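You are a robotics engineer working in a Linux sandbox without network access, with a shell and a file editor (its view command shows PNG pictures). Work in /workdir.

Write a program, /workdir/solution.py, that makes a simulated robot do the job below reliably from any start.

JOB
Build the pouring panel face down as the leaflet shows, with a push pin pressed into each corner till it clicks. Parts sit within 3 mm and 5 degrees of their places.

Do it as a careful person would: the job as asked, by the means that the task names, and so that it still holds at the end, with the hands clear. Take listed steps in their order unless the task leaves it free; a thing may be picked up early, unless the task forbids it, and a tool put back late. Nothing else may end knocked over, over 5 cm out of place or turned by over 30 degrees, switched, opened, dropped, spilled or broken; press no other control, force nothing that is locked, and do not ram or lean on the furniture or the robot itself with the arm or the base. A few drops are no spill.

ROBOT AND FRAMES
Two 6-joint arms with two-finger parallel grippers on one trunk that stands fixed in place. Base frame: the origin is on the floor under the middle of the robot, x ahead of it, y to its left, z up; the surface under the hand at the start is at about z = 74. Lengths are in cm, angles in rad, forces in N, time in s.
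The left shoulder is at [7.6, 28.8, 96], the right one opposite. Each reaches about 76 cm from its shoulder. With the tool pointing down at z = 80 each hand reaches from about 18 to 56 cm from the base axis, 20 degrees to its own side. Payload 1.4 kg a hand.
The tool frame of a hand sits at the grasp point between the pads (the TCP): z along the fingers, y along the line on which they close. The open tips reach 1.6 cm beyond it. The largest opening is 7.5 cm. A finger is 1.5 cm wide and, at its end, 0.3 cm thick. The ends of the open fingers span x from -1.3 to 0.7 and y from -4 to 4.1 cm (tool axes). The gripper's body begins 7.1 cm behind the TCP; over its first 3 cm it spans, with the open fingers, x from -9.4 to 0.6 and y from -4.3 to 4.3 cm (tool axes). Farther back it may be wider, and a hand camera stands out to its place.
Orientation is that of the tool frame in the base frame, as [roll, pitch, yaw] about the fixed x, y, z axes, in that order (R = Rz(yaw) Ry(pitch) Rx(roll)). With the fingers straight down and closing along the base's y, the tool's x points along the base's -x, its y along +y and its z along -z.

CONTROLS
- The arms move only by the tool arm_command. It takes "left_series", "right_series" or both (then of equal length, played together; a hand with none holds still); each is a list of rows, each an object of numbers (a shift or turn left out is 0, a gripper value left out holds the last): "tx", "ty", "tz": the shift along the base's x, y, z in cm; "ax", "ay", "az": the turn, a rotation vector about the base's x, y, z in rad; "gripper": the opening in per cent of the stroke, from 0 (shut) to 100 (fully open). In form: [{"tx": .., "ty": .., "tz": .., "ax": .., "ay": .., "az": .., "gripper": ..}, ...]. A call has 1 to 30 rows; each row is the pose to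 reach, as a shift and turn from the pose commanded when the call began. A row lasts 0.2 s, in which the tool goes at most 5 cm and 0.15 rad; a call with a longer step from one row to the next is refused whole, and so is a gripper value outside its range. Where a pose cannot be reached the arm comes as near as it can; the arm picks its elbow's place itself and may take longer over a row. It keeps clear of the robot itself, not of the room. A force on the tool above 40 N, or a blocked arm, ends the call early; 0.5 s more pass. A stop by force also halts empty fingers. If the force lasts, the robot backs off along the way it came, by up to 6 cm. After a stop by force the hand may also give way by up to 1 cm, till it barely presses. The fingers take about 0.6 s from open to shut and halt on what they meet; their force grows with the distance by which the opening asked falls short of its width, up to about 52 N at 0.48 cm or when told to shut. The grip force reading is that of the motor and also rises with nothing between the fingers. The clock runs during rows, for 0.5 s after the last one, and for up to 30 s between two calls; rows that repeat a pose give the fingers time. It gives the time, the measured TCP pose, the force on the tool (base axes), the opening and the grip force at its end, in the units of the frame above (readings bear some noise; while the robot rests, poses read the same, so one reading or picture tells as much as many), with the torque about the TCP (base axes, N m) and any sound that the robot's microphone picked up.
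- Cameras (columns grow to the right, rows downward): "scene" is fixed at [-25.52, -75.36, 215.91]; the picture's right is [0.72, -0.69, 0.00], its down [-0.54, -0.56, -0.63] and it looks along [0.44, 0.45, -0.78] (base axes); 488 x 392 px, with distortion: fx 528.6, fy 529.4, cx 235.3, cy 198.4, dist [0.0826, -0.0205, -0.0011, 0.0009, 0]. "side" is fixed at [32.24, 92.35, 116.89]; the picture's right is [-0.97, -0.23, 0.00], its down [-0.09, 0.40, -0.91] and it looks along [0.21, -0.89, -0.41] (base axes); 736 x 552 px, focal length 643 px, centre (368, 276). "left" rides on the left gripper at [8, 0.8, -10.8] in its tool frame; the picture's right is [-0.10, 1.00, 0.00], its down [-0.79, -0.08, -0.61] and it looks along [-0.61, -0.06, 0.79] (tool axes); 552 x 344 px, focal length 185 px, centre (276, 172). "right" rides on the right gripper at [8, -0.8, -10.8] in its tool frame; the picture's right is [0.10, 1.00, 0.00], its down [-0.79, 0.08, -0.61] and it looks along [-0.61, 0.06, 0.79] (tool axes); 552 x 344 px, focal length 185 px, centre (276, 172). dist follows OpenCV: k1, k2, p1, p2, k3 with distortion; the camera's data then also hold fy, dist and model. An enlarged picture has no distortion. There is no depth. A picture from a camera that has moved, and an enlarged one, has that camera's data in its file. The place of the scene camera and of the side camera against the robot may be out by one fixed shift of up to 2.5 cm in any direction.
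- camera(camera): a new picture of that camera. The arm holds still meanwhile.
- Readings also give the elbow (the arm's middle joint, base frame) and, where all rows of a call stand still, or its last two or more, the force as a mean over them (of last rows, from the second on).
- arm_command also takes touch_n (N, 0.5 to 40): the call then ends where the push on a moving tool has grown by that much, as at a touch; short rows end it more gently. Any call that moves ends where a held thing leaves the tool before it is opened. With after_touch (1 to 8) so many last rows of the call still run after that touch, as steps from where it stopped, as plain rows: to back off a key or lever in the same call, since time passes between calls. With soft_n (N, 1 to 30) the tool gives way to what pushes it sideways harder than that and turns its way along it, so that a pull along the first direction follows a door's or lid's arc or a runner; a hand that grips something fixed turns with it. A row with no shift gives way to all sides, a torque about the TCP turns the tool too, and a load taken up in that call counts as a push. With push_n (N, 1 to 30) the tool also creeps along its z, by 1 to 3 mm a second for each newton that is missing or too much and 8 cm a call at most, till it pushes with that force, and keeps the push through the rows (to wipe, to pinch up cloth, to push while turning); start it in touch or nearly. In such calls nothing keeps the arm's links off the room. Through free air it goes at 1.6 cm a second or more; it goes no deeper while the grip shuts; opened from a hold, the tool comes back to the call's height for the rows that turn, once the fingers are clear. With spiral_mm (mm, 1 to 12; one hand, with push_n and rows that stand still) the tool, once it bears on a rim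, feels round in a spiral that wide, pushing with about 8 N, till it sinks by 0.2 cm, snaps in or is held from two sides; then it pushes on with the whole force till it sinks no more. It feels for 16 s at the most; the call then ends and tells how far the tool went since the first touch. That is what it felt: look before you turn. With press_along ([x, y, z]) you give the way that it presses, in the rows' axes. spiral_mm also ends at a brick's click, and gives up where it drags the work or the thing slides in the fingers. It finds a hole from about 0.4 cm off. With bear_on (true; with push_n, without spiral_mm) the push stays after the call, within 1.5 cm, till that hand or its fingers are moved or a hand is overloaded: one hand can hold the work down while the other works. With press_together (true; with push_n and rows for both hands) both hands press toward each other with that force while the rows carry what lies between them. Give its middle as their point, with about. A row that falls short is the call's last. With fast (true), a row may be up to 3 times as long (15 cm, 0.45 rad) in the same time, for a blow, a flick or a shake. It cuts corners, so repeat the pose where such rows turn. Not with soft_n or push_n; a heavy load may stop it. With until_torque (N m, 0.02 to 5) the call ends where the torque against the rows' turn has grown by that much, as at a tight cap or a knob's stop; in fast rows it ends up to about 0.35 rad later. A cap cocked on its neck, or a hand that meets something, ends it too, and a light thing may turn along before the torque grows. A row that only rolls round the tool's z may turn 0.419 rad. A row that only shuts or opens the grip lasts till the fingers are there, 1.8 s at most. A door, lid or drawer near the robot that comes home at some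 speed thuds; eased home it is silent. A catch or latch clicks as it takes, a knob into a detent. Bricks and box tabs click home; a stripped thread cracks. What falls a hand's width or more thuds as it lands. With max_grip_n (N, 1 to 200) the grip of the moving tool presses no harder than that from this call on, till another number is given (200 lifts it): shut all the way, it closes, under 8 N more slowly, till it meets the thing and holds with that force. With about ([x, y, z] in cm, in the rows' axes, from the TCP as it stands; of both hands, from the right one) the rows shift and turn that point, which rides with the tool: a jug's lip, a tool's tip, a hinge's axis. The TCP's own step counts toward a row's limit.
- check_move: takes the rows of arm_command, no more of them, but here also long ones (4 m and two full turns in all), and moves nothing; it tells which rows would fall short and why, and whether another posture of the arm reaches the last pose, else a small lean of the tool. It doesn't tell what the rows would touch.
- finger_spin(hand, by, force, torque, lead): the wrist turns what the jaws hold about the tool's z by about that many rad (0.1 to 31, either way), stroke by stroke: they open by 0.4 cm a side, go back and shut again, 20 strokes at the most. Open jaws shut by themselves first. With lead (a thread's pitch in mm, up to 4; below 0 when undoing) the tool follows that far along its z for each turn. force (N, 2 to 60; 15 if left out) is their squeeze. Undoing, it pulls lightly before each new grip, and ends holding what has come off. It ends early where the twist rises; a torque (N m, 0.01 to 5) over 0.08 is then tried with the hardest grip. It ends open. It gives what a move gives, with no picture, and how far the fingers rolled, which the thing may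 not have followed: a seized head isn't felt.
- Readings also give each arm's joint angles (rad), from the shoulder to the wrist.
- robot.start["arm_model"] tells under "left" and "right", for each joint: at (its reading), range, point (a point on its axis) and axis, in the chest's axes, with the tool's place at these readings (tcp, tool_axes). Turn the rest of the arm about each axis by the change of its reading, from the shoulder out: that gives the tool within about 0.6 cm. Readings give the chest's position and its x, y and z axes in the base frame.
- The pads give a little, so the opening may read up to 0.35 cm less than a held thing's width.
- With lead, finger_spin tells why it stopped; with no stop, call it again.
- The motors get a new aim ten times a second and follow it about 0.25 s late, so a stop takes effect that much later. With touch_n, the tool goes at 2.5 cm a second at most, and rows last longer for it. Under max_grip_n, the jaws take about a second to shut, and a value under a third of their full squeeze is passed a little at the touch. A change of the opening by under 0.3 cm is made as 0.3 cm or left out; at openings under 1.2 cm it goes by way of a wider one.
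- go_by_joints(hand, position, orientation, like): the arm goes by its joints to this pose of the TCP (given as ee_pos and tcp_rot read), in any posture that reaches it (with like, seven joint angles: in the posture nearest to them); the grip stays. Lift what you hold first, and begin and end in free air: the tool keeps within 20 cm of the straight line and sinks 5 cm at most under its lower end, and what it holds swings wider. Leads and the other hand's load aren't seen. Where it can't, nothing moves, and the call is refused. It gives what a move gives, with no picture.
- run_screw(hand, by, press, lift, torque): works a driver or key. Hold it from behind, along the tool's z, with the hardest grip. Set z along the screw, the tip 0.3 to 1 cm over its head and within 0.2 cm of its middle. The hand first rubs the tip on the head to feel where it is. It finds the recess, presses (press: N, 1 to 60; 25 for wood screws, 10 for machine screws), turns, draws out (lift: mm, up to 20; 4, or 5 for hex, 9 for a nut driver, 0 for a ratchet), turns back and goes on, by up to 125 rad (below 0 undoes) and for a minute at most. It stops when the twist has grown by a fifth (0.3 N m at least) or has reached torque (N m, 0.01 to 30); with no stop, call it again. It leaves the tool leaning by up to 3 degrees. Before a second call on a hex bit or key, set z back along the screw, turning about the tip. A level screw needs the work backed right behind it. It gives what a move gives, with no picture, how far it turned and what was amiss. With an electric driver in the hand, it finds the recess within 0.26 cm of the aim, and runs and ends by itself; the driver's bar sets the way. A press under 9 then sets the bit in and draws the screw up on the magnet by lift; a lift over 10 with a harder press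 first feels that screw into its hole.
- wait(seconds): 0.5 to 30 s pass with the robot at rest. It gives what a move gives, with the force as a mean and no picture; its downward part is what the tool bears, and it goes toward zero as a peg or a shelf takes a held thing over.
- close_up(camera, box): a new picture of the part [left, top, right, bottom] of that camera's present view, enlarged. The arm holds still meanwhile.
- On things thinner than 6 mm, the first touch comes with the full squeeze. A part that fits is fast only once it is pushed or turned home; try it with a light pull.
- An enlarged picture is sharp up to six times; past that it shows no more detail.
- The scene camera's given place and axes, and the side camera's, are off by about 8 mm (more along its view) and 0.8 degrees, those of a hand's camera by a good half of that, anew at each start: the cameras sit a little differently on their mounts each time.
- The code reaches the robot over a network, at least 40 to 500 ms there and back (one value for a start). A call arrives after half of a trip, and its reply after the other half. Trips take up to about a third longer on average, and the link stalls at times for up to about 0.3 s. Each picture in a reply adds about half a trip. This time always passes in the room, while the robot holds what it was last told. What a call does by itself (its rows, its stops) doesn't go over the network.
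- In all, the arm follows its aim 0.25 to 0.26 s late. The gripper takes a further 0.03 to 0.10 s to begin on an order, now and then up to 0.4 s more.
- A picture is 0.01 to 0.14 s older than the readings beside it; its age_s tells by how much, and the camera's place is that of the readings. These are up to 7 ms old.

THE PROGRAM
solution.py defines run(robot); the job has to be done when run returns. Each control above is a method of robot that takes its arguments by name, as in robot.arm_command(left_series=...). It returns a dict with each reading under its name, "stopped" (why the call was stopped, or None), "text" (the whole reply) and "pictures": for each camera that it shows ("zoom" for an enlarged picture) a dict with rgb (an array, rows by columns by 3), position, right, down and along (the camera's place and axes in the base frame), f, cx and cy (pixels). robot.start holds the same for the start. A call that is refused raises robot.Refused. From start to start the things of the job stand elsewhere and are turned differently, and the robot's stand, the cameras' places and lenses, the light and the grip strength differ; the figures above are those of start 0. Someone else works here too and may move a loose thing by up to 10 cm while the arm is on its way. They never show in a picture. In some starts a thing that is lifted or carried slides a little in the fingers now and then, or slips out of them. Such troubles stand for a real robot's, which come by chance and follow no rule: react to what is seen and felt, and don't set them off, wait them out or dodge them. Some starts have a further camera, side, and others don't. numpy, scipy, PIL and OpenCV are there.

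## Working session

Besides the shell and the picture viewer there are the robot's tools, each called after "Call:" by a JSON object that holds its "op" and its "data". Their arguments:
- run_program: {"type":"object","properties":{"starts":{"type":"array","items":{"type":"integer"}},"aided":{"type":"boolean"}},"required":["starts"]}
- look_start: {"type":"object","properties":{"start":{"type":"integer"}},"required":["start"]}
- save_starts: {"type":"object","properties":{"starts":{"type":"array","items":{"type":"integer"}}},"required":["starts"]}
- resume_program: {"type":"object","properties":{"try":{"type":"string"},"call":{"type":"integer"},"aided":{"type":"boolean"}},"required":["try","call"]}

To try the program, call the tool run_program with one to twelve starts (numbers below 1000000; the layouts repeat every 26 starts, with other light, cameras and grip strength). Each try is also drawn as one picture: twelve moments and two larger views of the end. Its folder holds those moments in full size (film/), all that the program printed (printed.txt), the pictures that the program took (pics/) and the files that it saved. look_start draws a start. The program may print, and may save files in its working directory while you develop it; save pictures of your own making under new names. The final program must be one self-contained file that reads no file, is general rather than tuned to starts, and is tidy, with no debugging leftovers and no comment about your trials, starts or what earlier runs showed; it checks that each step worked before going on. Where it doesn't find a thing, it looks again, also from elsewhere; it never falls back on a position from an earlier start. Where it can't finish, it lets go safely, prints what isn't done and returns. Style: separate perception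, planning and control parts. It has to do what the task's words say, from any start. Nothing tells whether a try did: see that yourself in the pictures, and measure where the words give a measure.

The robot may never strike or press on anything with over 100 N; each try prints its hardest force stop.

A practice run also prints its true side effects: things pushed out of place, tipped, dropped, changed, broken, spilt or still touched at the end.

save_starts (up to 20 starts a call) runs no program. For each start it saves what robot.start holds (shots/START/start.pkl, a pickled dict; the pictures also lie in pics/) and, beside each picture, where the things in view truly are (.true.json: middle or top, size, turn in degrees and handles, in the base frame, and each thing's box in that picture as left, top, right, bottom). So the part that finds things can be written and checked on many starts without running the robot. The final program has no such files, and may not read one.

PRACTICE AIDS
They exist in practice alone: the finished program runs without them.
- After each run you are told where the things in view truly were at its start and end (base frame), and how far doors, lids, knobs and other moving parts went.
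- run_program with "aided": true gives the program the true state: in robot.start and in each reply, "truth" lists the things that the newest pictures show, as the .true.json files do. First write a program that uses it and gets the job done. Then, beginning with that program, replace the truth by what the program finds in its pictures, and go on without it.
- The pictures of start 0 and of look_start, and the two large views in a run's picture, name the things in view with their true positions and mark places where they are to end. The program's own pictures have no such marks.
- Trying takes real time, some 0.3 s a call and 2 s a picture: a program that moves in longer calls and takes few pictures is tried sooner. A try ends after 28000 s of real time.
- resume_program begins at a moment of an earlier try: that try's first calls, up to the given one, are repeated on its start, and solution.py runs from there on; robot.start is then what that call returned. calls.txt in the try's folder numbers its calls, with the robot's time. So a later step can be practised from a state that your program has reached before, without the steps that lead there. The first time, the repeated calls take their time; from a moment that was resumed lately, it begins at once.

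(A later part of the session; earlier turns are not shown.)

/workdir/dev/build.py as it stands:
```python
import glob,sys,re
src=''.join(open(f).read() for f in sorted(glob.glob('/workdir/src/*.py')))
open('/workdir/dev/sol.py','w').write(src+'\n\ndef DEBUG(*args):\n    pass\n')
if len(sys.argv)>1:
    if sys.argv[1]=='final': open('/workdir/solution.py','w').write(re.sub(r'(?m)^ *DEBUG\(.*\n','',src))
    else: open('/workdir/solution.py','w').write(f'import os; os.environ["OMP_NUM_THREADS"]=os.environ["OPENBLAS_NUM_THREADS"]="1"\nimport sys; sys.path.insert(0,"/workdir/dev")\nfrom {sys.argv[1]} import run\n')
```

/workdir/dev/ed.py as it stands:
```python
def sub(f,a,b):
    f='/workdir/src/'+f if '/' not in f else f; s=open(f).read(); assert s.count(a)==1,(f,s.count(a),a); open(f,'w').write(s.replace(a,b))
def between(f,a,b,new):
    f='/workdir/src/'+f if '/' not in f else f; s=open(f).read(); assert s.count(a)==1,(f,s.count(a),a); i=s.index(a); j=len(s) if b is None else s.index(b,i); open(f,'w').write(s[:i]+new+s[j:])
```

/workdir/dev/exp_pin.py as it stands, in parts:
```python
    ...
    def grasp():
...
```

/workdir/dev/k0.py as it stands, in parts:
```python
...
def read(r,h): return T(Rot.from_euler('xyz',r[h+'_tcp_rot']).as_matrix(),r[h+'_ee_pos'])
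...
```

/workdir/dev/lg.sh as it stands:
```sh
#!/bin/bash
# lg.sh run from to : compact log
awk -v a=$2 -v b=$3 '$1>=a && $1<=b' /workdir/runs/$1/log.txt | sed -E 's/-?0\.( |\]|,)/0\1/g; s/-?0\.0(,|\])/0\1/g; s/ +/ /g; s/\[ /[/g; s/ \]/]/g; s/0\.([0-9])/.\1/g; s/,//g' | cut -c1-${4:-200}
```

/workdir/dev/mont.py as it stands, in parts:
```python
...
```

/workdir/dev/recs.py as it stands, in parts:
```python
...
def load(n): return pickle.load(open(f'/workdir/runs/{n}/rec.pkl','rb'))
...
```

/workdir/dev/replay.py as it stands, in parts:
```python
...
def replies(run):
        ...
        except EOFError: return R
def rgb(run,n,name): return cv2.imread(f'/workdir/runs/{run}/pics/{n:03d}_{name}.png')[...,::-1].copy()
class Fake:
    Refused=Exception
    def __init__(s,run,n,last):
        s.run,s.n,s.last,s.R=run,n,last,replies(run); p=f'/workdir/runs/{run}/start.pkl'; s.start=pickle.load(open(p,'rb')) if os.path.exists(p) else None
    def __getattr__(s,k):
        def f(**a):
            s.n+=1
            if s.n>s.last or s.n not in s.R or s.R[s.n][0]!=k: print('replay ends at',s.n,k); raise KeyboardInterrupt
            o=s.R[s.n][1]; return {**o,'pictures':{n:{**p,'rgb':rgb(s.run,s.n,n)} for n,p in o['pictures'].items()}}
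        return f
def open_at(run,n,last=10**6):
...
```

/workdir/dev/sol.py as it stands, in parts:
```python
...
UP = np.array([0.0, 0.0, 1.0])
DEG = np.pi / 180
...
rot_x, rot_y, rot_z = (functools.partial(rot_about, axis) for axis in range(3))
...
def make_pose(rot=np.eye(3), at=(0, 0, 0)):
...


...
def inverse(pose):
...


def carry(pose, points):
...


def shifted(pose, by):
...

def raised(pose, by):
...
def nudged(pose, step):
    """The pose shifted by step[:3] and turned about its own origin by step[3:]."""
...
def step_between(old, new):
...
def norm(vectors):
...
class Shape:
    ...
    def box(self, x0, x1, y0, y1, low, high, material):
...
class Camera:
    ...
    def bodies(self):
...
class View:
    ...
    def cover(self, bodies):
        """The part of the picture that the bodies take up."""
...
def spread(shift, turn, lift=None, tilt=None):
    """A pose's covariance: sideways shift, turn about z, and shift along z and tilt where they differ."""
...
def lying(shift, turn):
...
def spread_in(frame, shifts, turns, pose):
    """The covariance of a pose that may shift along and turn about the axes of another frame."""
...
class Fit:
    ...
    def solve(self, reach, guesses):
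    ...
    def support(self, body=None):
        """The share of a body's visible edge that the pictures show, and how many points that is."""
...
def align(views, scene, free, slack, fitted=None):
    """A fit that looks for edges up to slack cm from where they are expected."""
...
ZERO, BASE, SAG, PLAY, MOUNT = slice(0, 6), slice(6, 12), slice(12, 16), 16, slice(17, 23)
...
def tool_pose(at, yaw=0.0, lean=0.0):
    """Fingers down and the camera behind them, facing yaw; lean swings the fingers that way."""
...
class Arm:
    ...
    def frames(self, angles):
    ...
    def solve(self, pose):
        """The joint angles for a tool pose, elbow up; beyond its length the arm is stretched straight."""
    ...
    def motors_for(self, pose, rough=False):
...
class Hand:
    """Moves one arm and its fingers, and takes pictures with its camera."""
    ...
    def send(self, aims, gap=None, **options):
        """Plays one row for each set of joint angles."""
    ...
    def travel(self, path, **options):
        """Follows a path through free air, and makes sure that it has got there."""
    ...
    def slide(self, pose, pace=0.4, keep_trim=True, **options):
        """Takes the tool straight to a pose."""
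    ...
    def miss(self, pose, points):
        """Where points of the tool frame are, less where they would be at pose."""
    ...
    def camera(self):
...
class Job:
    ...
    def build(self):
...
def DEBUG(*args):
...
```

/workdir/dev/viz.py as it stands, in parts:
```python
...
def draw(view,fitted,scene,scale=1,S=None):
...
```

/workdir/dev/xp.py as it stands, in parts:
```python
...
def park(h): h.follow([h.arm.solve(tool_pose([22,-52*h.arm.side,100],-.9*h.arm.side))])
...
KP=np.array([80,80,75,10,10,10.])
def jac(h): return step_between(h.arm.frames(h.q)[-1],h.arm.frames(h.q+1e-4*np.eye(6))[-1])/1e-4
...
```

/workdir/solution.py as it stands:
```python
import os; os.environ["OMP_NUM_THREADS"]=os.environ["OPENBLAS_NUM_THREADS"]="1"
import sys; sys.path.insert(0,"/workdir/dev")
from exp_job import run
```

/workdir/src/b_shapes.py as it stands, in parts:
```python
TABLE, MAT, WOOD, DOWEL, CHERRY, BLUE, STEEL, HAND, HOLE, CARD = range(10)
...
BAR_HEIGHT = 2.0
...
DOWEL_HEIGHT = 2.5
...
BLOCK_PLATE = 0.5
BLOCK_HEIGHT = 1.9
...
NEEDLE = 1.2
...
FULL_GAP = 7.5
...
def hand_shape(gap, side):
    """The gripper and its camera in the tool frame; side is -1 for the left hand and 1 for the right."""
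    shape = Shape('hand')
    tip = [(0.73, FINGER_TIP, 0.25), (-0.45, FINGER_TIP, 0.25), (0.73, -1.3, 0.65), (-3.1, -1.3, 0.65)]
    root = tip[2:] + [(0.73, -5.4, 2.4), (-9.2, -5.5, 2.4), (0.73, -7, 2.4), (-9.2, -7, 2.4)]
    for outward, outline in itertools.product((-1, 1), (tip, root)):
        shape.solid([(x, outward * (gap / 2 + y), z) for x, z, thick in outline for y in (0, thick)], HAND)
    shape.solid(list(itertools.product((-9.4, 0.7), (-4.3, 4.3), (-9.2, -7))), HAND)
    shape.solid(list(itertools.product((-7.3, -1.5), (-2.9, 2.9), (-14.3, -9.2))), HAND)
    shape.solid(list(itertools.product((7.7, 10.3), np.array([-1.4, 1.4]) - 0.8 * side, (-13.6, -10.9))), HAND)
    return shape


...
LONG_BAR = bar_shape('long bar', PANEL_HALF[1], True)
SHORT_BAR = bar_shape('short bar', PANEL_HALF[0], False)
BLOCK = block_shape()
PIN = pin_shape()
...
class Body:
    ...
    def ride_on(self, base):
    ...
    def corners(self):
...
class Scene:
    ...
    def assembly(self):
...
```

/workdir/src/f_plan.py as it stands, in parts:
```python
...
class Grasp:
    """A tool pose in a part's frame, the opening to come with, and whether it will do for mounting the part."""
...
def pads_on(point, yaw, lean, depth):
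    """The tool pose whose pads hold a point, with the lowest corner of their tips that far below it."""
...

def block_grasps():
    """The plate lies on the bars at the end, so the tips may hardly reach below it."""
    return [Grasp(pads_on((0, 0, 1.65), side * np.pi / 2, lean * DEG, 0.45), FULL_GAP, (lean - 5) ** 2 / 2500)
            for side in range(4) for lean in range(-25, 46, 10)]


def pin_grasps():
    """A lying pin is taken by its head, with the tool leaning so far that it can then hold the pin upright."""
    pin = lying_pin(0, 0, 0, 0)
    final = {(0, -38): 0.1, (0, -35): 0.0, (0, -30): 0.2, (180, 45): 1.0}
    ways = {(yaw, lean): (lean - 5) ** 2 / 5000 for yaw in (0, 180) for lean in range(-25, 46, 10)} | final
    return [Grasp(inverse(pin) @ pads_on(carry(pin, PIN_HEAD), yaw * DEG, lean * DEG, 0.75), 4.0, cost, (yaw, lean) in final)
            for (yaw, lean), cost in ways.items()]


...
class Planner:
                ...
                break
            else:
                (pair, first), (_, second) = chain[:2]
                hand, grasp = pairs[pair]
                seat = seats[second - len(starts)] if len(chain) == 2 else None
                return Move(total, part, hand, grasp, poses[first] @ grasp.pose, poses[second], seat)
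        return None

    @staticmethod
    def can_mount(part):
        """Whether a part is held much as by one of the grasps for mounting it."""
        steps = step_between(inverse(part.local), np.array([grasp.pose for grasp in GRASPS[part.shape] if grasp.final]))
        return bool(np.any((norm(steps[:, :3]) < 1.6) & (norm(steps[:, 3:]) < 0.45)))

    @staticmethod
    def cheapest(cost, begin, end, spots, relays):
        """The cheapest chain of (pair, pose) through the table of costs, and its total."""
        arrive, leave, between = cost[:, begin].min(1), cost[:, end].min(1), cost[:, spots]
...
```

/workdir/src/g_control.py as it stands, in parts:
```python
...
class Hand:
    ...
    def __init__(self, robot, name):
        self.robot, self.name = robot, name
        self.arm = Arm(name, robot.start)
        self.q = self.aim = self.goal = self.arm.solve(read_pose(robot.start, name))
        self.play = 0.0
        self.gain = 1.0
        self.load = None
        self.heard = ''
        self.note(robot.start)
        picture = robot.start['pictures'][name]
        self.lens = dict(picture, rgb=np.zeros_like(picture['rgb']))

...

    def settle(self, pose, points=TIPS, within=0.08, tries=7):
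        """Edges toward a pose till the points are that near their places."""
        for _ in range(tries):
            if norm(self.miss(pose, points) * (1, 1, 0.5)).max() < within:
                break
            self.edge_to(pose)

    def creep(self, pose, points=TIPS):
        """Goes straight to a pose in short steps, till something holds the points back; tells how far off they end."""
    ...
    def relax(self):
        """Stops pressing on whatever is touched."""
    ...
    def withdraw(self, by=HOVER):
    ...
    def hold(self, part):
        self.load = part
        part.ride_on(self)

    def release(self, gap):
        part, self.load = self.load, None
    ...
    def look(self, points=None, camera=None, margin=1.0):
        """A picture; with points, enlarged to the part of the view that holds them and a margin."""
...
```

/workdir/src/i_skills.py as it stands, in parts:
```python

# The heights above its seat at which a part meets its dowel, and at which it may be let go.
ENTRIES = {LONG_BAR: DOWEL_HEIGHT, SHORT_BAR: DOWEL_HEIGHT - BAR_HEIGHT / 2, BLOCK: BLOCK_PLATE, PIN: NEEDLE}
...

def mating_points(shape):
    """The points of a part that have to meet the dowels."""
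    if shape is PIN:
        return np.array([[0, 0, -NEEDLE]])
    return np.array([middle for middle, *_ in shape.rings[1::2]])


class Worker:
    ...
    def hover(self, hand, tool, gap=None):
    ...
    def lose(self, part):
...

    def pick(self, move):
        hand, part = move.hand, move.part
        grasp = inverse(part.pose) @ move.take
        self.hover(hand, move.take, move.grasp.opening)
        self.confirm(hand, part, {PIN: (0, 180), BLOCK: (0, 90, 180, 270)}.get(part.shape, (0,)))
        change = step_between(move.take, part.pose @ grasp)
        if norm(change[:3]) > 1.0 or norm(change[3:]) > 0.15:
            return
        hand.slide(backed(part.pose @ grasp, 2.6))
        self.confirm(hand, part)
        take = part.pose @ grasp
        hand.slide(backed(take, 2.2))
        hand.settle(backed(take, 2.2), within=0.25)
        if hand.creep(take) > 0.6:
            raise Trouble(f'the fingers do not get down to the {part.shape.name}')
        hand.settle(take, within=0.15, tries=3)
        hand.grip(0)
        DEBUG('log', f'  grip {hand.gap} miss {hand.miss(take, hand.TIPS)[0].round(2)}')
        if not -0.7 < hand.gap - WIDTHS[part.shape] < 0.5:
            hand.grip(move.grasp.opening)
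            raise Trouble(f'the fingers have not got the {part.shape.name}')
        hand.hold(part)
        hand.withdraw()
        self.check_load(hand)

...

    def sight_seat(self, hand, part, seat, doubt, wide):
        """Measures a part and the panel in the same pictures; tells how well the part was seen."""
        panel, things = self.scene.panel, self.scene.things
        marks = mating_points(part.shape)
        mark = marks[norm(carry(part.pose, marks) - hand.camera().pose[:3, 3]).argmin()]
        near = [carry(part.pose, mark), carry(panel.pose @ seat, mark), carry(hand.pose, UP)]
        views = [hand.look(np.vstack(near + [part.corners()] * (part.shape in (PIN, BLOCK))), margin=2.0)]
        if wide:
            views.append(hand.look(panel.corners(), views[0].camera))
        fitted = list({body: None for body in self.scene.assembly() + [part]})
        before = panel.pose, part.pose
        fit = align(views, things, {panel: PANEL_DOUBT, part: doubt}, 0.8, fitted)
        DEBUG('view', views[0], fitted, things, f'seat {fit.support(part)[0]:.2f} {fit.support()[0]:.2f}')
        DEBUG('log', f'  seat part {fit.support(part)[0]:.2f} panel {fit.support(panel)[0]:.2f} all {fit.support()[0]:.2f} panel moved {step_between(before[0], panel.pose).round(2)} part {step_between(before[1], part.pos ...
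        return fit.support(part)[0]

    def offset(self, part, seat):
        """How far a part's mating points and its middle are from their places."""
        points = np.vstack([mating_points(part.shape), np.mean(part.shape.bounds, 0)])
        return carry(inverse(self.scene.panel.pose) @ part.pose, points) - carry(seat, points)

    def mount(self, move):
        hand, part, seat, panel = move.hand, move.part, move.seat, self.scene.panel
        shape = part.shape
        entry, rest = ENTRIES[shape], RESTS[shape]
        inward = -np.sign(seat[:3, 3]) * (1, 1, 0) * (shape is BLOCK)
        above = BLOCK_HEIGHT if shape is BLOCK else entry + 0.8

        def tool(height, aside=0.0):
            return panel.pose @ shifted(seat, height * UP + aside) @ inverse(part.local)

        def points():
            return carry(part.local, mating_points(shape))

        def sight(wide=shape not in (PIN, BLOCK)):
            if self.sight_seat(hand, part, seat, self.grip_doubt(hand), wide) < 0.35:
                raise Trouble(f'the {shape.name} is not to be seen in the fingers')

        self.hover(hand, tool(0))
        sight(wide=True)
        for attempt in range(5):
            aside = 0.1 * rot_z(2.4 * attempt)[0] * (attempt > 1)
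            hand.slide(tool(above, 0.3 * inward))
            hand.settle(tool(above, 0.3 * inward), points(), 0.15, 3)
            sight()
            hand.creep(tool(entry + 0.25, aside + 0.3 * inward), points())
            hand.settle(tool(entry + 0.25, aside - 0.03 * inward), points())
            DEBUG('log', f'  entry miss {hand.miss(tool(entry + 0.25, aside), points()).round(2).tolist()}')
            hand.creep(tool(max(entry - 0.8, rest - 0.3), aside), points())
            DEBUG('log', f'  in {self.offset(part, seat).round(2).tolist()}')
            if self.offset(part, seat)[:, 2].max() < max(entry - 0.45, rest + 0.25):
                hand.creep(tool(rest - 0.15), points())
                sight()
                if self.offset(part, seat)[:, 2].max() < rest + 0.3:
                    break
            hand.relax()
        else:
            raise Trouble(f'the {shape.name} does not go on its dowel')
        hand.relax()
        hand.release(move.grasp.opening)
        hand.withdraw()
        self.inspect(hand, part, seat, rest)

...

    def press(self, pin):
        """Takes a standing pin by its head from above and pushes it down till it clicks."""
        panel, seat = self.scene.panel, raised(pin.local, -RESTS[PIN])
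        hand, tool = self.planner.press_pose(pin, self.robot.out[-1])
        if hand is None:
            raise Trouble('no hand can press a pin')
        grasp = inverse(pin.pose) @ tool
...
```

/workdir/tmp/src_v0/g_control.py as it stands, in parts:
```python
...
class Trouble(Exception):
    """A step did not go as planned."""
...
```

View /workdir/tmp/p.png

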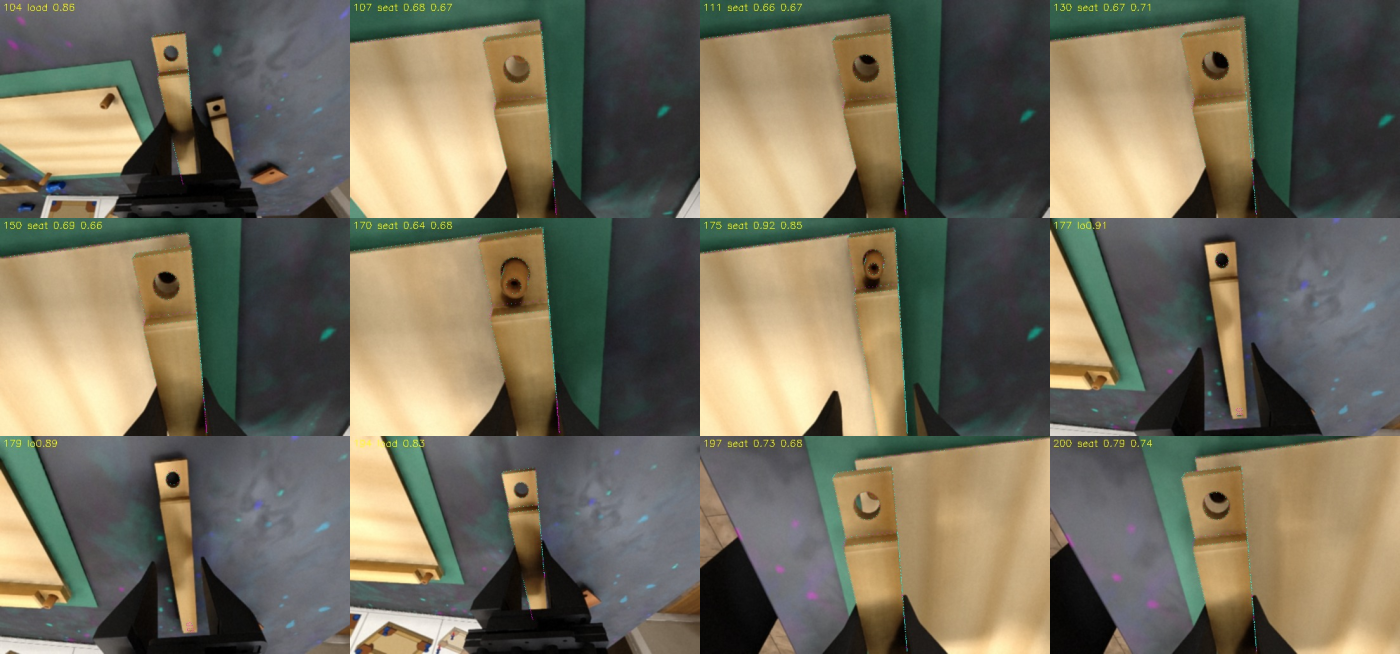

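```bash
cd /workdir && ls runs/023_start4/pics | grep png | tr '\n' ' ' | cut -c1-400; ls runs/023_start4/pics | grep -c png; python3 - <<'EOF'
import sys; sys.path.insert(0,'dev')
import replay
R=replay.replies('023_start4'); L=[(n,k,list(o['pictures'])) for n,(k,o) in R.items() if o['pictures']]; print(len(L),L[:8])
EOF
```

```text
000_left.png 000_right.png 000_scene.png 000_side.png 004_right.png 005_zoom.png 006_zoom.png 010_zoom.png 013_zoom.png 016_zoom.png 019_zoom.png 023_zoom.png 026_zoom.png 029_zoom.png 032_zoom.png 035_zoom.png 039_left.png 040_zoom.png 043_zoom.png 046_zoom.png 049_zoom.png 053_zoom.png 056_zoom.png 059_zoom.png 061_zoom.png 064_zoom.png 067_zoom.png 069_left.png 072_left.png 073_zoom.png 074_zoo
137
133 [(3, 'camera', ['right']), (4, 'close_up', ['zoom']), (5, 'close_up', ['zoom']), (8, 'close_up', ['zoom']), (10, 'close_up', ['zoom']), (12, 'close_up', ['zoom']), (14, 'close_up', ['zoom']), (17, 'close_up', ['zoom'])]
```

```bash
cd /workdir && python3 - <<'EOF'
import sys; sys.path.insert(0,'dev')
from ed import *
f='/workdir/dev/replay.py'
between(f,"def rgb(","class Fake",'''@functools.lru_cache(None)
def files(run):
    import glob
    F=sorted((f for f in glob.glob(f'/workdir/runs/{run}/pics/*.png') if not os.path.basename(f).startswith('000')),key=lambda f:int(os.path.basename(f).split('_')[0]))
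    L=[n for n,(k,o) in replies(run).items() if o['pictures']]; return dict(zip(L[::-1],F[::-1]))
def rgb(run,n,name): return cv2.imread(files(run)[n])[...,::-1].copy()
''')
EOF
export OMP_NUM_THREADS=1 OPENBLAS_NUM_THREADS=1; for c in "88 111" "175 200" "219 246" "269 294"; do python3 dev/replay.py 023_start4 $c 2>&1 | grep -A3 Error; dev/lg.sh replay 0 999 | grep -E "confirm|load|seat"; done
```

```text
 90 confirm .94 moved [.08 .03 .13 0 0 0]
 92 confirm .92 moved [-.02 -.02 -.02 0 0 0]
 104 load .87 gap 2.34 moved [.04 -.03 .14 0 -.02 .02]
 107 seat part .68 panel .67 all .68 panel moved [-.02 -.05 -.01 0 0 0] part [-.05 .01 -.2 .01 0 0] off [[0 .3 5.55] [.13 .31 5.] [.07 .28 5.27]]
 111 seat part .67 panel .67 all .67 panel moved [0 -.01 -.02 0 0 0] part [0 0 .04 0 0 0] off [[-.02 -.04 3.39] [-.02 -.04 3.35] [-.02 -.05 3.37]]
 177 confirm .95 moved [.05 -.01 .22 0 0 0]
 179 confirm .93 moved [-.03 -.03 -.07 0 0 0]
 194 load .86 gap 2.34 moved [.09 -.01 .11 .01 -.02 .01]
 197 seat part .74 panel .43 all .69 panel moved [.01 -.06 .01 0 0 0] part [-.03 .01 -.15 .01 0 0] off [[-.19 .29 5.27] [.03 .29 4.67] [-.06 .26 4.97]]
 200 seat part .78 panel .46 all .74 panel moved [-.02 .03 -.02 0 0 0] part [0 0 .01 0 0 0] off [[-.01 .02 3.6] [.09 .02 3.54] [.04 .02 3.57]]
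 222 confirm .97 moved [.06 .01 -.02 -.01 0 0]
 224 confirm .96 moved [.02 .06 .02 -.01 0 0]
 237 load .69 gap 2.34 moved [.05 -.05 .08 0 -.02 .01]
 240 seat part .85 panel .76 all .76 panel moved [.08 .11 -.11 .01 0 0] part [-.02 .01 -.07 0 .01 0] off [[.06 -.16 5.88] [.06 -.11 5.7] [.06 -.13 5.79]]
 246 seat part .76 panel .87 all .83 panel moved [.02 .12 .03 -.01 0 0] part [-.02 .01 -.18 0 .01 0] off [[-.11 -.29 2.01] [-.11 -.28 1.59] [-.11 -.28 1.8]]
 272 confirm .93 moved [.06 -.02 -.02 0 0 0]
 274 confirm .93 moved [.02 .01 -.04 0 0 0]
```

```bash
cd /workdir && export OMP_NUM_THREADS=1 OPENBLAS_NUM_THREADS=1; cat > dev/big.py <<'EOF'
"""big.py run checkpoint call[,call..] scale [l t r b]: replays and draws those calls' fits large"""
import sys; sys.path.insert(0,'/workdir/dev')
import replay,exp_job as E
from xp import *
calls=[int(c) for c in sys.argv[3].split(',')]; sc=float(sys.argv[4]); box=[int(int(v)*sc) for v in sys.argv[5:9]]; out=[]
def pic(view,fitted,things,label):
    if E.R.n in calls:
        im=viz.draw(view,fitted,things,sc); m=cv2.resize(view.cover(view.camera.bodies()),im.shape[1::-1],interpolation=0)
        im[cv2.morphologyEx(m,cv2.MORPH_GRADIENT,np.ones((2,2)))>0]=(0,0,255)
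        if box: im=im[box[1]:box[3],box[0]:box[2]].copy()
        cv2.putText(im,f'{E.R.n} {label}',(4,16),0,.5,(0,255,255),1); out.append(im)
E.pic=pic; job=replay.open_at(sys.argv[1],int(sys.argv[2]),max(calls))
try: job.build()
except KeyboardInterrupt: pass
cv2.imwrite('/workdir/tmp/p.png',np.hstack(out))
EOF
python3 dev/big.py 023_start4 88 104,107 2.4 160 30 440 344
```

```text
replay ends at 108 arm_command
```

View /workdir/tmp/p.png

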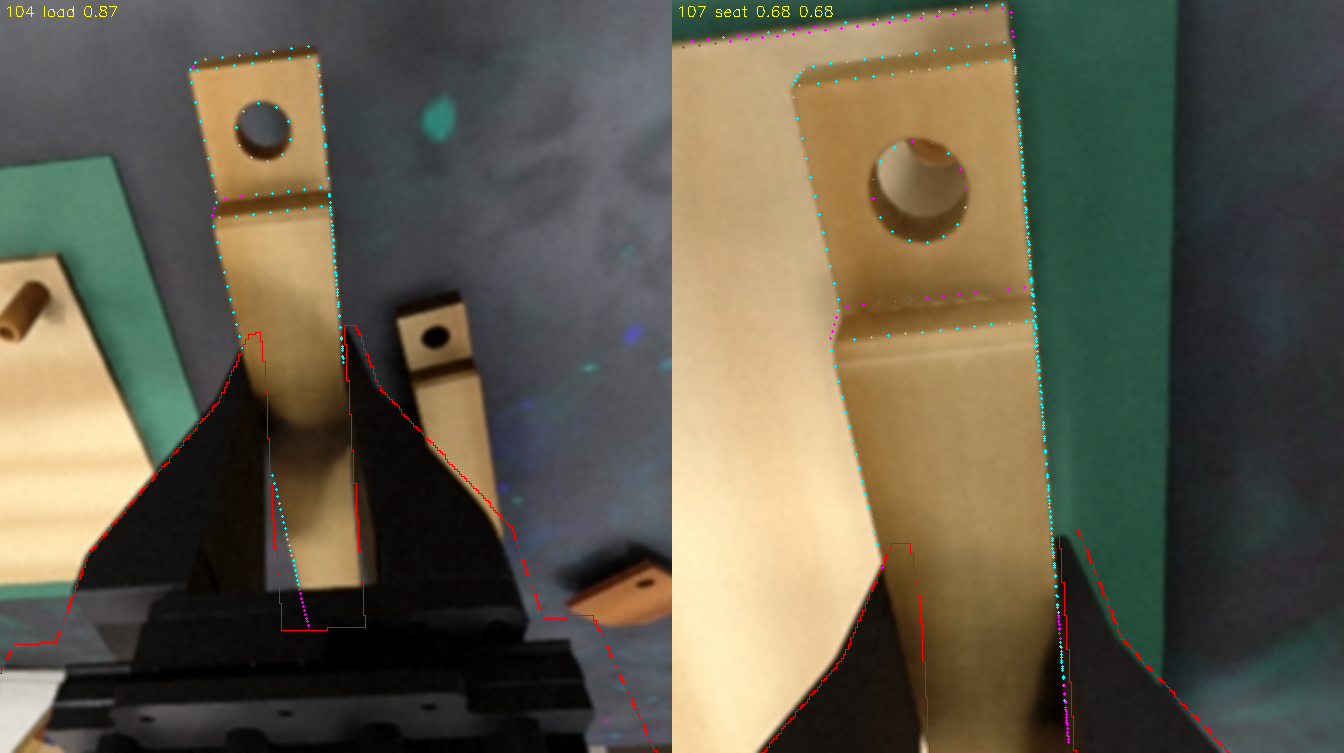

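```bash
cd /workdir && cat > dev/exp_fric.py <<'EOF'
from xp import *
def run(robot):
    H=[Hand(robot,n) for n in('right','left')]; park(H[1]); h=H[0]; rng=np.random.default_rng(0); out={}
    def step(P,mode,pts,rows=2):
        e=h.goal-h.q; e[0]+=h.play*h.arm.errors[PLAY]; g=h.arm.motors_for(P); ff=g-h.goal; h.goal=g
        gain,ease,wz=[(.6,None,0),(.8,(1,.5,.5,3,3,3),.35),(.8,(.5,.4,.3,4,4,4),.2),(.4,None,0)][mode]
        if ease:
            J=((carry(h.arm.frames(h.q+1e-4*np.eye(6))[-1],pts)-carry(h.arm.frames(h.q)[-1],pts))*(1,1,wz)).reshape(6,-1)/1e-4
            A=J@J.T+2*np.eye(6); e=np.linalg.solve(A+np.diag(60/np.square(ease)),A@e)
        h.send([h.aim+ff*(k+1)/rows+np.clip(gain*e,-.015,.015)*(k+1)/rows for k in range(rows)]); return h.miss(P,pts)
    for at,yaw,lean,pts in (((38,-5,80),1.4,.1,[[5,0,.5],[-18,0,.5]]),((53,-4,80),1.3,.4,[[5,0,-1.5],[-17,0,7.]]),((40,-5,82),.5,1.0,[[3.5,0,3.]]),((50,-8,80),0.1,.2,[[1,1.6,1.]])):
      pts=np.array(pts,float)
      for mode in range(4):
        for rep_ in range(3):
            P=tool_pose(at,yaw,lean); h.travel([h.arm.motors_for(raised(P,5))]); h.slide(raised(P,1.0))
            P=nudged(P,np.r_[rng.normal(0,.1,2),0,0,0,rng.normal(0,.005)])
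            E=[step(raised(P,z),mode,pts) for z in (.75,.5,.5,.5,.5,.25,0,-.25)]
            out.setdefault(mode,[]).append([(norm(e[:,:2]).max(),abs(e[:,2]).min()) for e in E])
    for m,E in out.items():
        E=np.array(E); print(m,'lateral rms',np.sqrt((E[:,:,0]**2).mean(0)),'z',np.sqrt((E[:,:,1]**2).mean(0)),'max',E[:,4:,0].max().round(2))
EOF
python3 dev/build.py exp_fric
```

```text
(no output)
```

Call:
{"op": "run_program", "data": {"starts": [8]}}

```text
start 8: the program ran to its end; ended at 726 s after 481 calls; force stops 0; side effects: none; picture: runs/024_start8/film.png
truly, at the start (base frame, cm): long bar middle [50.2, 34.1, 75.0], turned -2.0 degrees; short bar middle [60.3, 9.4, 75.0], turned -95.0 degrees; long bar middle [24.0, 44.7, 75.0], turned -86.0 degrees; short bar middle [41.9, -16.9, 75.0], turned -1.0 degrees; corner block middle [41.3, 43.1, 74.9], turned -98.0 degrees; corner block middle [61.5, 44.6, 74.9], turned 57.0 degrees; corner block middle [50.0, -10.0, 74.9], turned -95.0 degrees; corner block middle [29.0, -34.1, 74.9], turned -101.0 degrees; blue push pin middle [25.1, -2.6, 75.2], turned -126.0 degrees; blue push pin middle [63.2, -22.3, 75.2], turned 9.0 degrees; blue push pin middle [45.2, -34.8, 75.2], turned 178.0 degrees; blue push pin middle [26.1, -8.5, 75.2], turned 76.0 degrees; birch panel middle [42.0, 12.0, 75.9], turned -90.0 degrees
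truly, at the end (base frame, cm): long bar middle [50.2, 34.1, 75.0], turned -2.0 degrees; short bar middle [60.3, 9.4, 75.0], turned -95.0 degrees; long bar middle [24.0, 44.7, 75.0], turned -86.0 degrees; short bar middle [41.9, -16.9, 75.0], turned -1.0 degrees; corner block middle [41.3, 43.1, 74.9], turned -98.0 degrees; corner block middle [61.5, 44.6, 74.9], turned 57.0 degrees; corner block middle [50.0, -10.0, 74.9], turned -95.0 degrees; corner block middle [29.0, -34.1, 74.9], turned -101.0 degrees; blue push pin middle [25.1, -2.6, 75.2], turned -126.0 degrees; blue push pin middle [63.2, -22.3, 75.2], turned 9.0 degrees; blue push pin middle [45.2, -34.8, 75.2], turned 178.0 degrees; blue push pin middle [26.1, -8.5, 75.2], turned 76.0 degrees; birch panel middle [42.0, 12.0, 75.9], turned -90.0 degrees; panel leaflet middle [79.7, 17.4, 87.3], turned -93.0 degrees
0 lateral rms [0.16 0.12 0.12 0.1  0.11 0.11 0.15 0.12] z [0.2  0.12 0.09 0.08 0.17 0.11 0.16 0.17] max 0.26
1 lateral rms [0.13 0.13 0.12 0.11 0.1  0.09 0.08 0.13] z [0.2  0.16 0.11 0.11 0.12 0.09 0.14 0.17] max 0.23
2 lateral rms [0.14 0.14 0.12 0.08 0.09 0.11 0.1  0.12] z [0.36 0.32 0.23 0.17 0.08 0.15 0.17 0.17] max 0.26
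3 lateral rms [0.17 0.14 0.12 0.1  0.08 0.14 0.14 0.13] z [0.27 0.18 0.11 0.07 0.09 0.17 0.11 0.1 ] max 0.29
```

```bash
cd /workdir && cat > dev/exp_fric.py <<'EOF'
from xp import *
def run(robot):
    H=[Hand(robot,n) for n in('right','left')]; park(H[1]); h=H[0]; out=[]
    h.travel([h.arm.solve(tool_pose((42,-5,82),1.0,.2))])
    for j in (3,0,2,4):
        log=[]
        for k in range(30):
            h.send([h.aim+np.eye(6)[j]*.001]*2); r=h.reply
            log.append((h.aim,h.q,np.delete(r['right_joint angles'],2),jac(h)@np.r_[np.array(r['right_force'])/100,r['right_ft_torque']]/KP))
        out.append(log)
    pickle.dump(out,open('fric.pkl','wb'))
EOF
```

```text
(no output)
```

Call:
{"op": "run_program", "data": {"starts": [20]}}

```text
start 20: the program ran to its end; ended at 124 s after 122 calls; force stops 0; side effects: none; picture: runs/025_start20/film.png
truly, at the start (base frame, cm): long bar middle [47.6, 28.4, 75.0], turned -9.0 degrees; short bar middle [47.3, -13.9, 75.0], turned 1.0 degrees; long bar middle [58.4, 36.6, 75.0], turned 175.0 degrees; short bar middle [50.6, -19.4, 75.0], turned 5.0 degrees; corner block middle [53.9, 51.7, 74.9], turned 38.0 degrees; corner block middle [44.5, 47.5, 74.9], turned 25.0 degrees; corner block middle [39.0, -26.5, 74.9], turned 88.0 degrees; corner block middle [76.8, -25.3, 74.9], turned 89.0 degrees; blue push pin middle [55.9, -28.1, 75.2], turned -103.0 degrees; blue push pin middle [66.6, 13.4, 75.2], turned 1.0 degrees; blue push pin middle [59.0, -41.7, 75.2], turned -51.0 degrees; blue push pin middle [42.0, -37.5, 75.2], turned -137.0 degrees
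truly, at the end (base frame, cm): long bar middle [47.6, 28.4, 75.0], turned -9.0 degrees; short bar middle [47.3, -13.9, 75.0], turned 1.0 degrees; long bar middle [58.4, 36.6, 75.0], turned 175.0 degrees; short bar middle [50.6, -19.4, 75.0], turned 5.0 degrees; corner block middle [53.9, 51.7, 74.9], turned 38.0 degrees; corner block middle [44.5, 47.5, 74.9], turned 25.0 degrees; corner block middle [39.0, -26.5, 74.9], turned 88.0 degrees; corner block middle [76.8, -25.3, 74.9], turned 89.0 degrees; blue push pin middle [55.9, -28.1, 75.2], turned -103.0 degrees; blue push pin middle [66.6, 13.4, 75.2], turned 1.0 degrees; blue push pin middle [59.0, -41.7, 75.2], turned -51.0 degrees; blue push pin middle [42.0, -37.5, 75.2], turned -137.0 degrees; birch panel middle [52.0, 7.0, 75.9], turned -90.0 degrees; panel leaflet middle [80.0, 3.9, 87.3], turned -91.0 degrees
```

```bash
cd /workdir && python3 - <<'EOF'
import sys; sys.path.insert(0,'dev')
from xp import *
D=pickle.load(open('runs/025_start20/fric.pkl','rb')); rows=[]
for p,log in enumerate(D):
  A,Q,J,L=(np.array(v)*1000 for v in zip(*log)); ims=[]
  for j in range(6):
    im=np.full((190,230,3),255,np.uint8); m=A[:,j].mean()
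    for X,c in ((A,(0,0,255)),(Q,(255,0,0)),(J-(J-Q).mean(0),(0,160,0)),(Q-L,(200,0,200))):
        pts=np.c_[np.arange(len(X))*7.6,95-(X[:,j]-m)*4.5].astype(np.int32); cv2.polylines(im,[pts],False,c,1,cv2.LINE_AA)
    cv2.putText(im,f'ramp{p} j{j}',(3,12),0,.4,(0,0,0)); ims.append(im)
  rows+=[np.hstack(ims)]; print((J-Q).mean(0),(J-Q).std(0))
cv2.imwrite('tmp/p.png',np.vstack(rows))
EOF
```

```text
[-0.32  0.69 -0.49  0.09  0.06  0.08] [0.45 0.76 1.02 1.03 1.08 0.73]
[ 0.19  0.21 -0.1   0.13 -0.18 -0.14] [0.74 0.57 0.94 1.24 0.7  0.6 ]
[ 0.58 -0.33  0.36 -0.03  0.11  0.57] [0.54 0.87 1.26 0.99 0.56 0.83]
[ 0.2   0.12  0.15  0.32 -0.03  0.11] [0.68 1.02 1.02 1.08 0.86 0.58]
```

View /workdir/tmp/p.png

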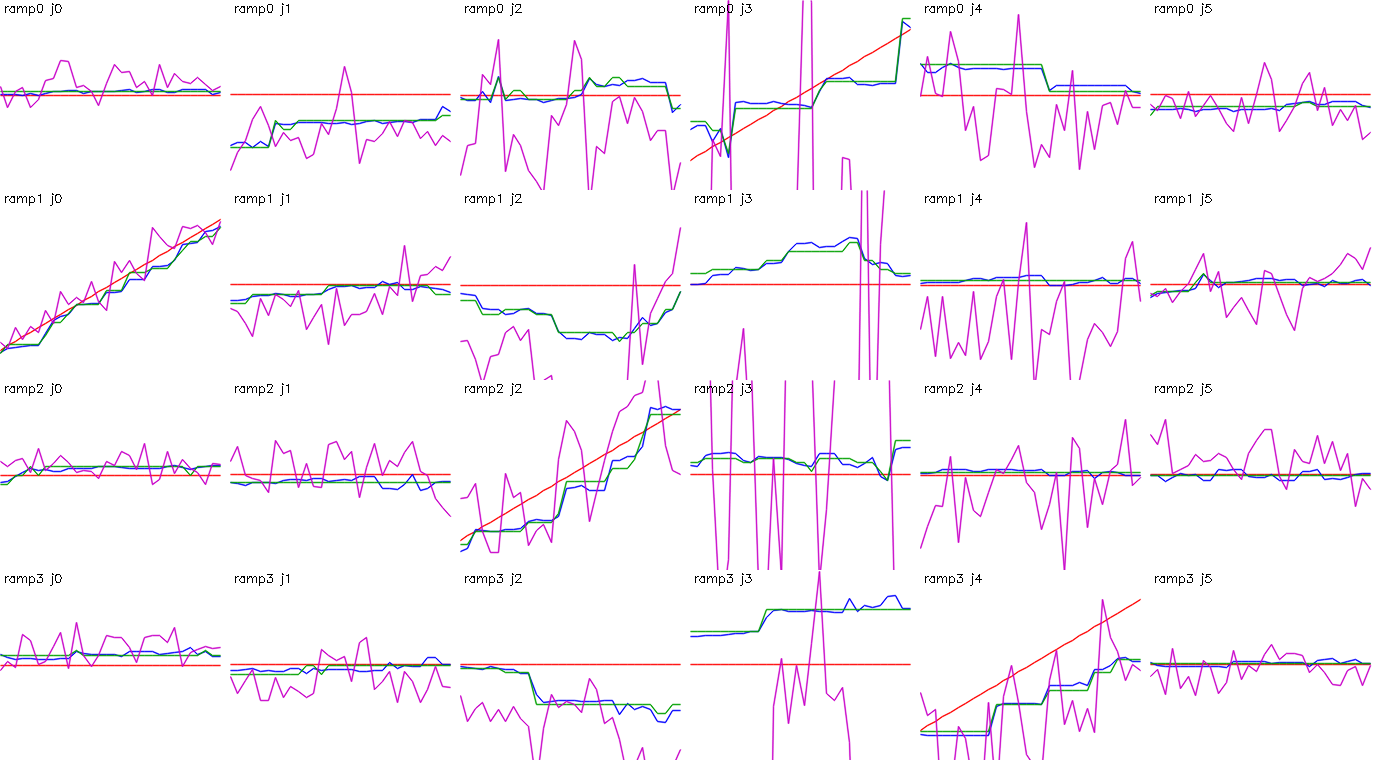

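```bash
cd /workdir && python3 - <<'EOF'
import sys; sys.path.insert(0,'dev')
from ed import *
between('f_plan.py',"def block_grasps():","def pin_grasps",'''def block_grasps():
    """The plate lies on the bars at the end, so the pads take it away from its hole and hardly reach below it."""
    return [Grasp(pads_on((0.55 * (1 - side % 2), 0.55 * (side % 2), 1.65), side * np.pi / 2, lean * DEG, 0.4),
                  FULL_GAP, (lean - 5) ** 2 / 2500) for side in range(4) for lean in range(-25, 46, 10)]


''')
sub('b_shapes.py',"(-9.2, -7))), HAND)","(-9.2, -6.4))), HAND)")
sub('g_control.py',"within=0.08, tries=7","within=0.08, tries=10")
sub('g_control.py',"        self.load = part\n        part.ride_on(self)\n","        self.load = part\n        part.ride_on(self)\n        self.gripped = part.local\n")
sub('g_control.py',"        self.load = None\n","        self.load = self.gripped = None     # the part in the fingers, and its pose there when it last moved\n")
between('i_skills.py',"# The heights above","def mating_points",'''# Heights above its seat: at which a part meets its dowel, below which it is on it, and at which it comes to rest.
Heights = collections.namedtuple('Heights', 'entry on rest')
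HEIGHTS = {LONG_BAR: Heights(DOWEL_HEIGHT, 1.2, 0.0), SHORT_BAR: Heights(DOWEL_HEIGHT - BAR_HEIGHT / 2, 0.8, 0.0),
           BLOCK: Heights(BLOCK_PLATE, 0.38, 0.0), PIN: Heights(NEEDLE, 1.06, 0.85)}
PANEL_DOUBT = spread(0.3, 0.012, 0.15, 0.004)


''')
between('i_skills.py',"    @staticmethod\n    def grip_doubt","    def pick(",'''    def fit_load(self, hand, views, free):
        """Fits the held part as it was gripped, and as if it had slid in the pads' plane; keeps what fits better."""
        part, pads = hand.load, hand.pose @ make_pose(at=UP)
        fitted = [part] + self.scene.assembly() * bool(free)
        before, results = {thing: thing.pose for thing in free}, []
        firm = ((0.15, 0.15, 0.15), (0.05, 0.06, 0.05)) if part.shape is PIN else ((0.15, 0.15, 0.1), (0.006, 0.001, 0.015))
        for (shifts, turns), slack, bonus in ((firm, 0.8, 0.1), (((0.6, 0.15, 0.6), (0.04, 0.25, 0.04)), 2.0, 0.0)):
            part.local = hand.gripped
            for thing, pose in before.items():
                thing.pose = pose
            fit = align(views, self.scene.things, free | {part: spread_in(pads, shifts, turns, part.pose)}, slack, fitted)
            results.append((fit.support(part)[0] + bonus, not bonus, fit, {thing: thing.pose for thing in fit.things}))
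        _, slid, fit, poses = max(results, key=lambda result: result[0])
        for thing, pose in poses.items():
            thing.pose = pose
        DEBUG('view', views[0], fitted, self.scene.things, f'load {fit.support(part)[0]:.2f} {fit.support()[0]:.2f}')
        DEBUG('log', f'  load {results[0][0] - 0.1:.2f}/{results[1][0]:.2f} all {fit.support()[0]:.2f} gap {hand.gap} slip {step_between(hand.gripped, part.local).round(2)} ' + ''.join(f'panel {step_between(p, t.pose)[:3].round(2)}' for t, p in before.items()))
        if fit.support(part)[0] < 0.35:
            part.local = hand.gripped
            raise Trouble(f'the {part.shape.name} is not to be seen in the fingers')
        if slid:
            hand.gripped = part.local

    def check_load(self, hand):
        self.fit_load(hand, [hand.look(hand.load.corners(), margin=2.0)], {})

''')
between('i_skills.py',"    def sight_seat(","    def offset(",'''    def seat_views(self, hand, part, seat, wide):
        """A close picture of a part and its nearer dowel and, if wide, one of the whole panel."""
        panel, marks = self.scene.panel, mating_points(part.shape)
        mark = marks[norm(carry(part.pose, marks) - hand.camera().pose[:3, 3]).argmin()]
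        small = part.shape in (PIN, BLOCK)
        near = carry(part.pose, mark), carry(panel.pose @ seat, mark), part.corners() if small else hand.pose[:3, 3]
        view = hand.look(np.vstack(near), margin=2.0)
        return [view, hand.look(panel.corners(), view.camera)] if wide or not small else [view]

''')
between('i_skills.py',"    def mount(","    def press(",'''    def mount(self, move):
        """Lines a part up over its dowels by eye and lowers it; a block is first let down inside its corner."""
        hand, part, seat, panel = move.hand, move.part, move.seat, self.scene.panel
        entry, on, rest = HEIGHTS[part.shape]
        inward = -np.sign(seat[:3, 3]) * (1, 1, 0) * (part.shape is BLOCK)
        above = BLOCK_HEIGHT if part.shape is BLOCK else entry + 0.7

        def at(height, aside=0.0):
            return panel.pose @ shifted(seat, height * UP + aside) @ inverse(part.local), carry(part.local, marks)

        def sight(wide=False):
            self.fit_load(hand, self.seat_views(hand, part, seat, wide), {panel: PANEL_DOUBT})

        marks = mating_points(part.shape)
        self.hover(hand, at(0)[0])
        sight(wide=True)
        for attempt in range(5):
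            aside = 0.1 * rot_z(2.4 * attempt)[0] * (attempt > 1)
            hand.slide(at(above, 0.3 * inward)[0])
            hand.settle(*at(above, 0.3 * inward), within=0.2, tries=3)
            sight()
            hand.creep(*at(entry + 0.25, aside + 0.3 * inward))
            hand.settle(*at(entry + 0.25, aside - 0.03 * inward))
            DEBUG('log', f'  entry {self.offset(part, seat)[:-1].round(2).tolist()}')
            if hand.creep(*at(rest - 0.25, aside)) + rest - 0.25 < on:
                DEBUG('log', f'  in {self.offset(part, seat)[:-1].round(2).tolist()}')
                sight()
                off = self.offset(part, seat)[:-1]
                DEBUG('log', f'  seen {off.round(2).tolist()}')
                if off[:, 2].max() < on and norm(off[:, :2]).max() < 0.25:
                    break
            DEBUG('log', f'  blocked {self.offset(part, seat)[:-1].round(2).tolist()}')
            hand.relax()
        else:
            raise Trouble(f'the {part.shape.name} does not go on its dowel')
        hand.relax()
        hand.release(move.grasp.opening)
        hand.withdraw()
        self.inspect(hand, part, seat, rest)

    def inspect(self, hand, part, seat, height):
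        """Checks that a part sits at that height above its seat; if it doesn't, finds how it lies."""
        panel, things = self.scene.panel, self.scene.things
        part.ride_on(panel)
        part.local = raised(seat, height)
        views = self.seat_views(hand, part, seat, wide=False)
        doubt = spread(0.1, 0.01, 0.02, 0.06) if part.shape is PIN else lying(0.1, 0.01)
        fit = align(views, things, {panel: PANEL_DOUBT, part: doubt}, 0.8, self.scene.assembly())
        off = self.offset(part, seat)[:-1] - height * UP
        DEBUG('view', views[0], self.scene.assembly(), things, f'inspect {fit.support(part)[0]:.2f} {fit.support()[0]:.2f}')
        DEBUG('log', f'  inspect {fit.support(part)[0]:.2f} all {fit.support()[0]:.2f} off {off.round(2).tolist()}')
        if fit.support(part)[0] * {PIN: 1.4}.get(part.shape, 1) > 0.6 and norm(off).max() < 0.22:
            part.local = raised(seat, height)
            return
        part.ride_on(None)
        if align(views, things, {part: spread(0.5, 0.1)}, 1.5).support()[0] < 0.5:
            self.lose(part)
        raise Trouble(f'a {part.shape.name} does not sit right')

''')
s=open('src/i_skills.py').read().replace("RESTS[PIN]","HEIGHTS[PIN].rest"); open('src/i_skills.py','w').write(s)
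EOF
python3 dev/build.py exp_job; ls runs/023_start4/st runs/023_start7/st
```

```text
runs/023_start4/st:
104.pkl
175.pkl
194.pkl
219.pkl
237.pkl
269.pkl
286.pkl
312.pkl
328.pkl
354.pkl
370.pkl
462.pkl
553.pkl
88.pkl

runs/023_start7/st:
115.pkl
142.pkl
158.pkl
188.pkl
205.pkl
228.pkl
245.pkl
272.pkl
289.pkl
379.pkl
396.pkl
485.pkl
575.pkl
671.pkl
97.pkl
```

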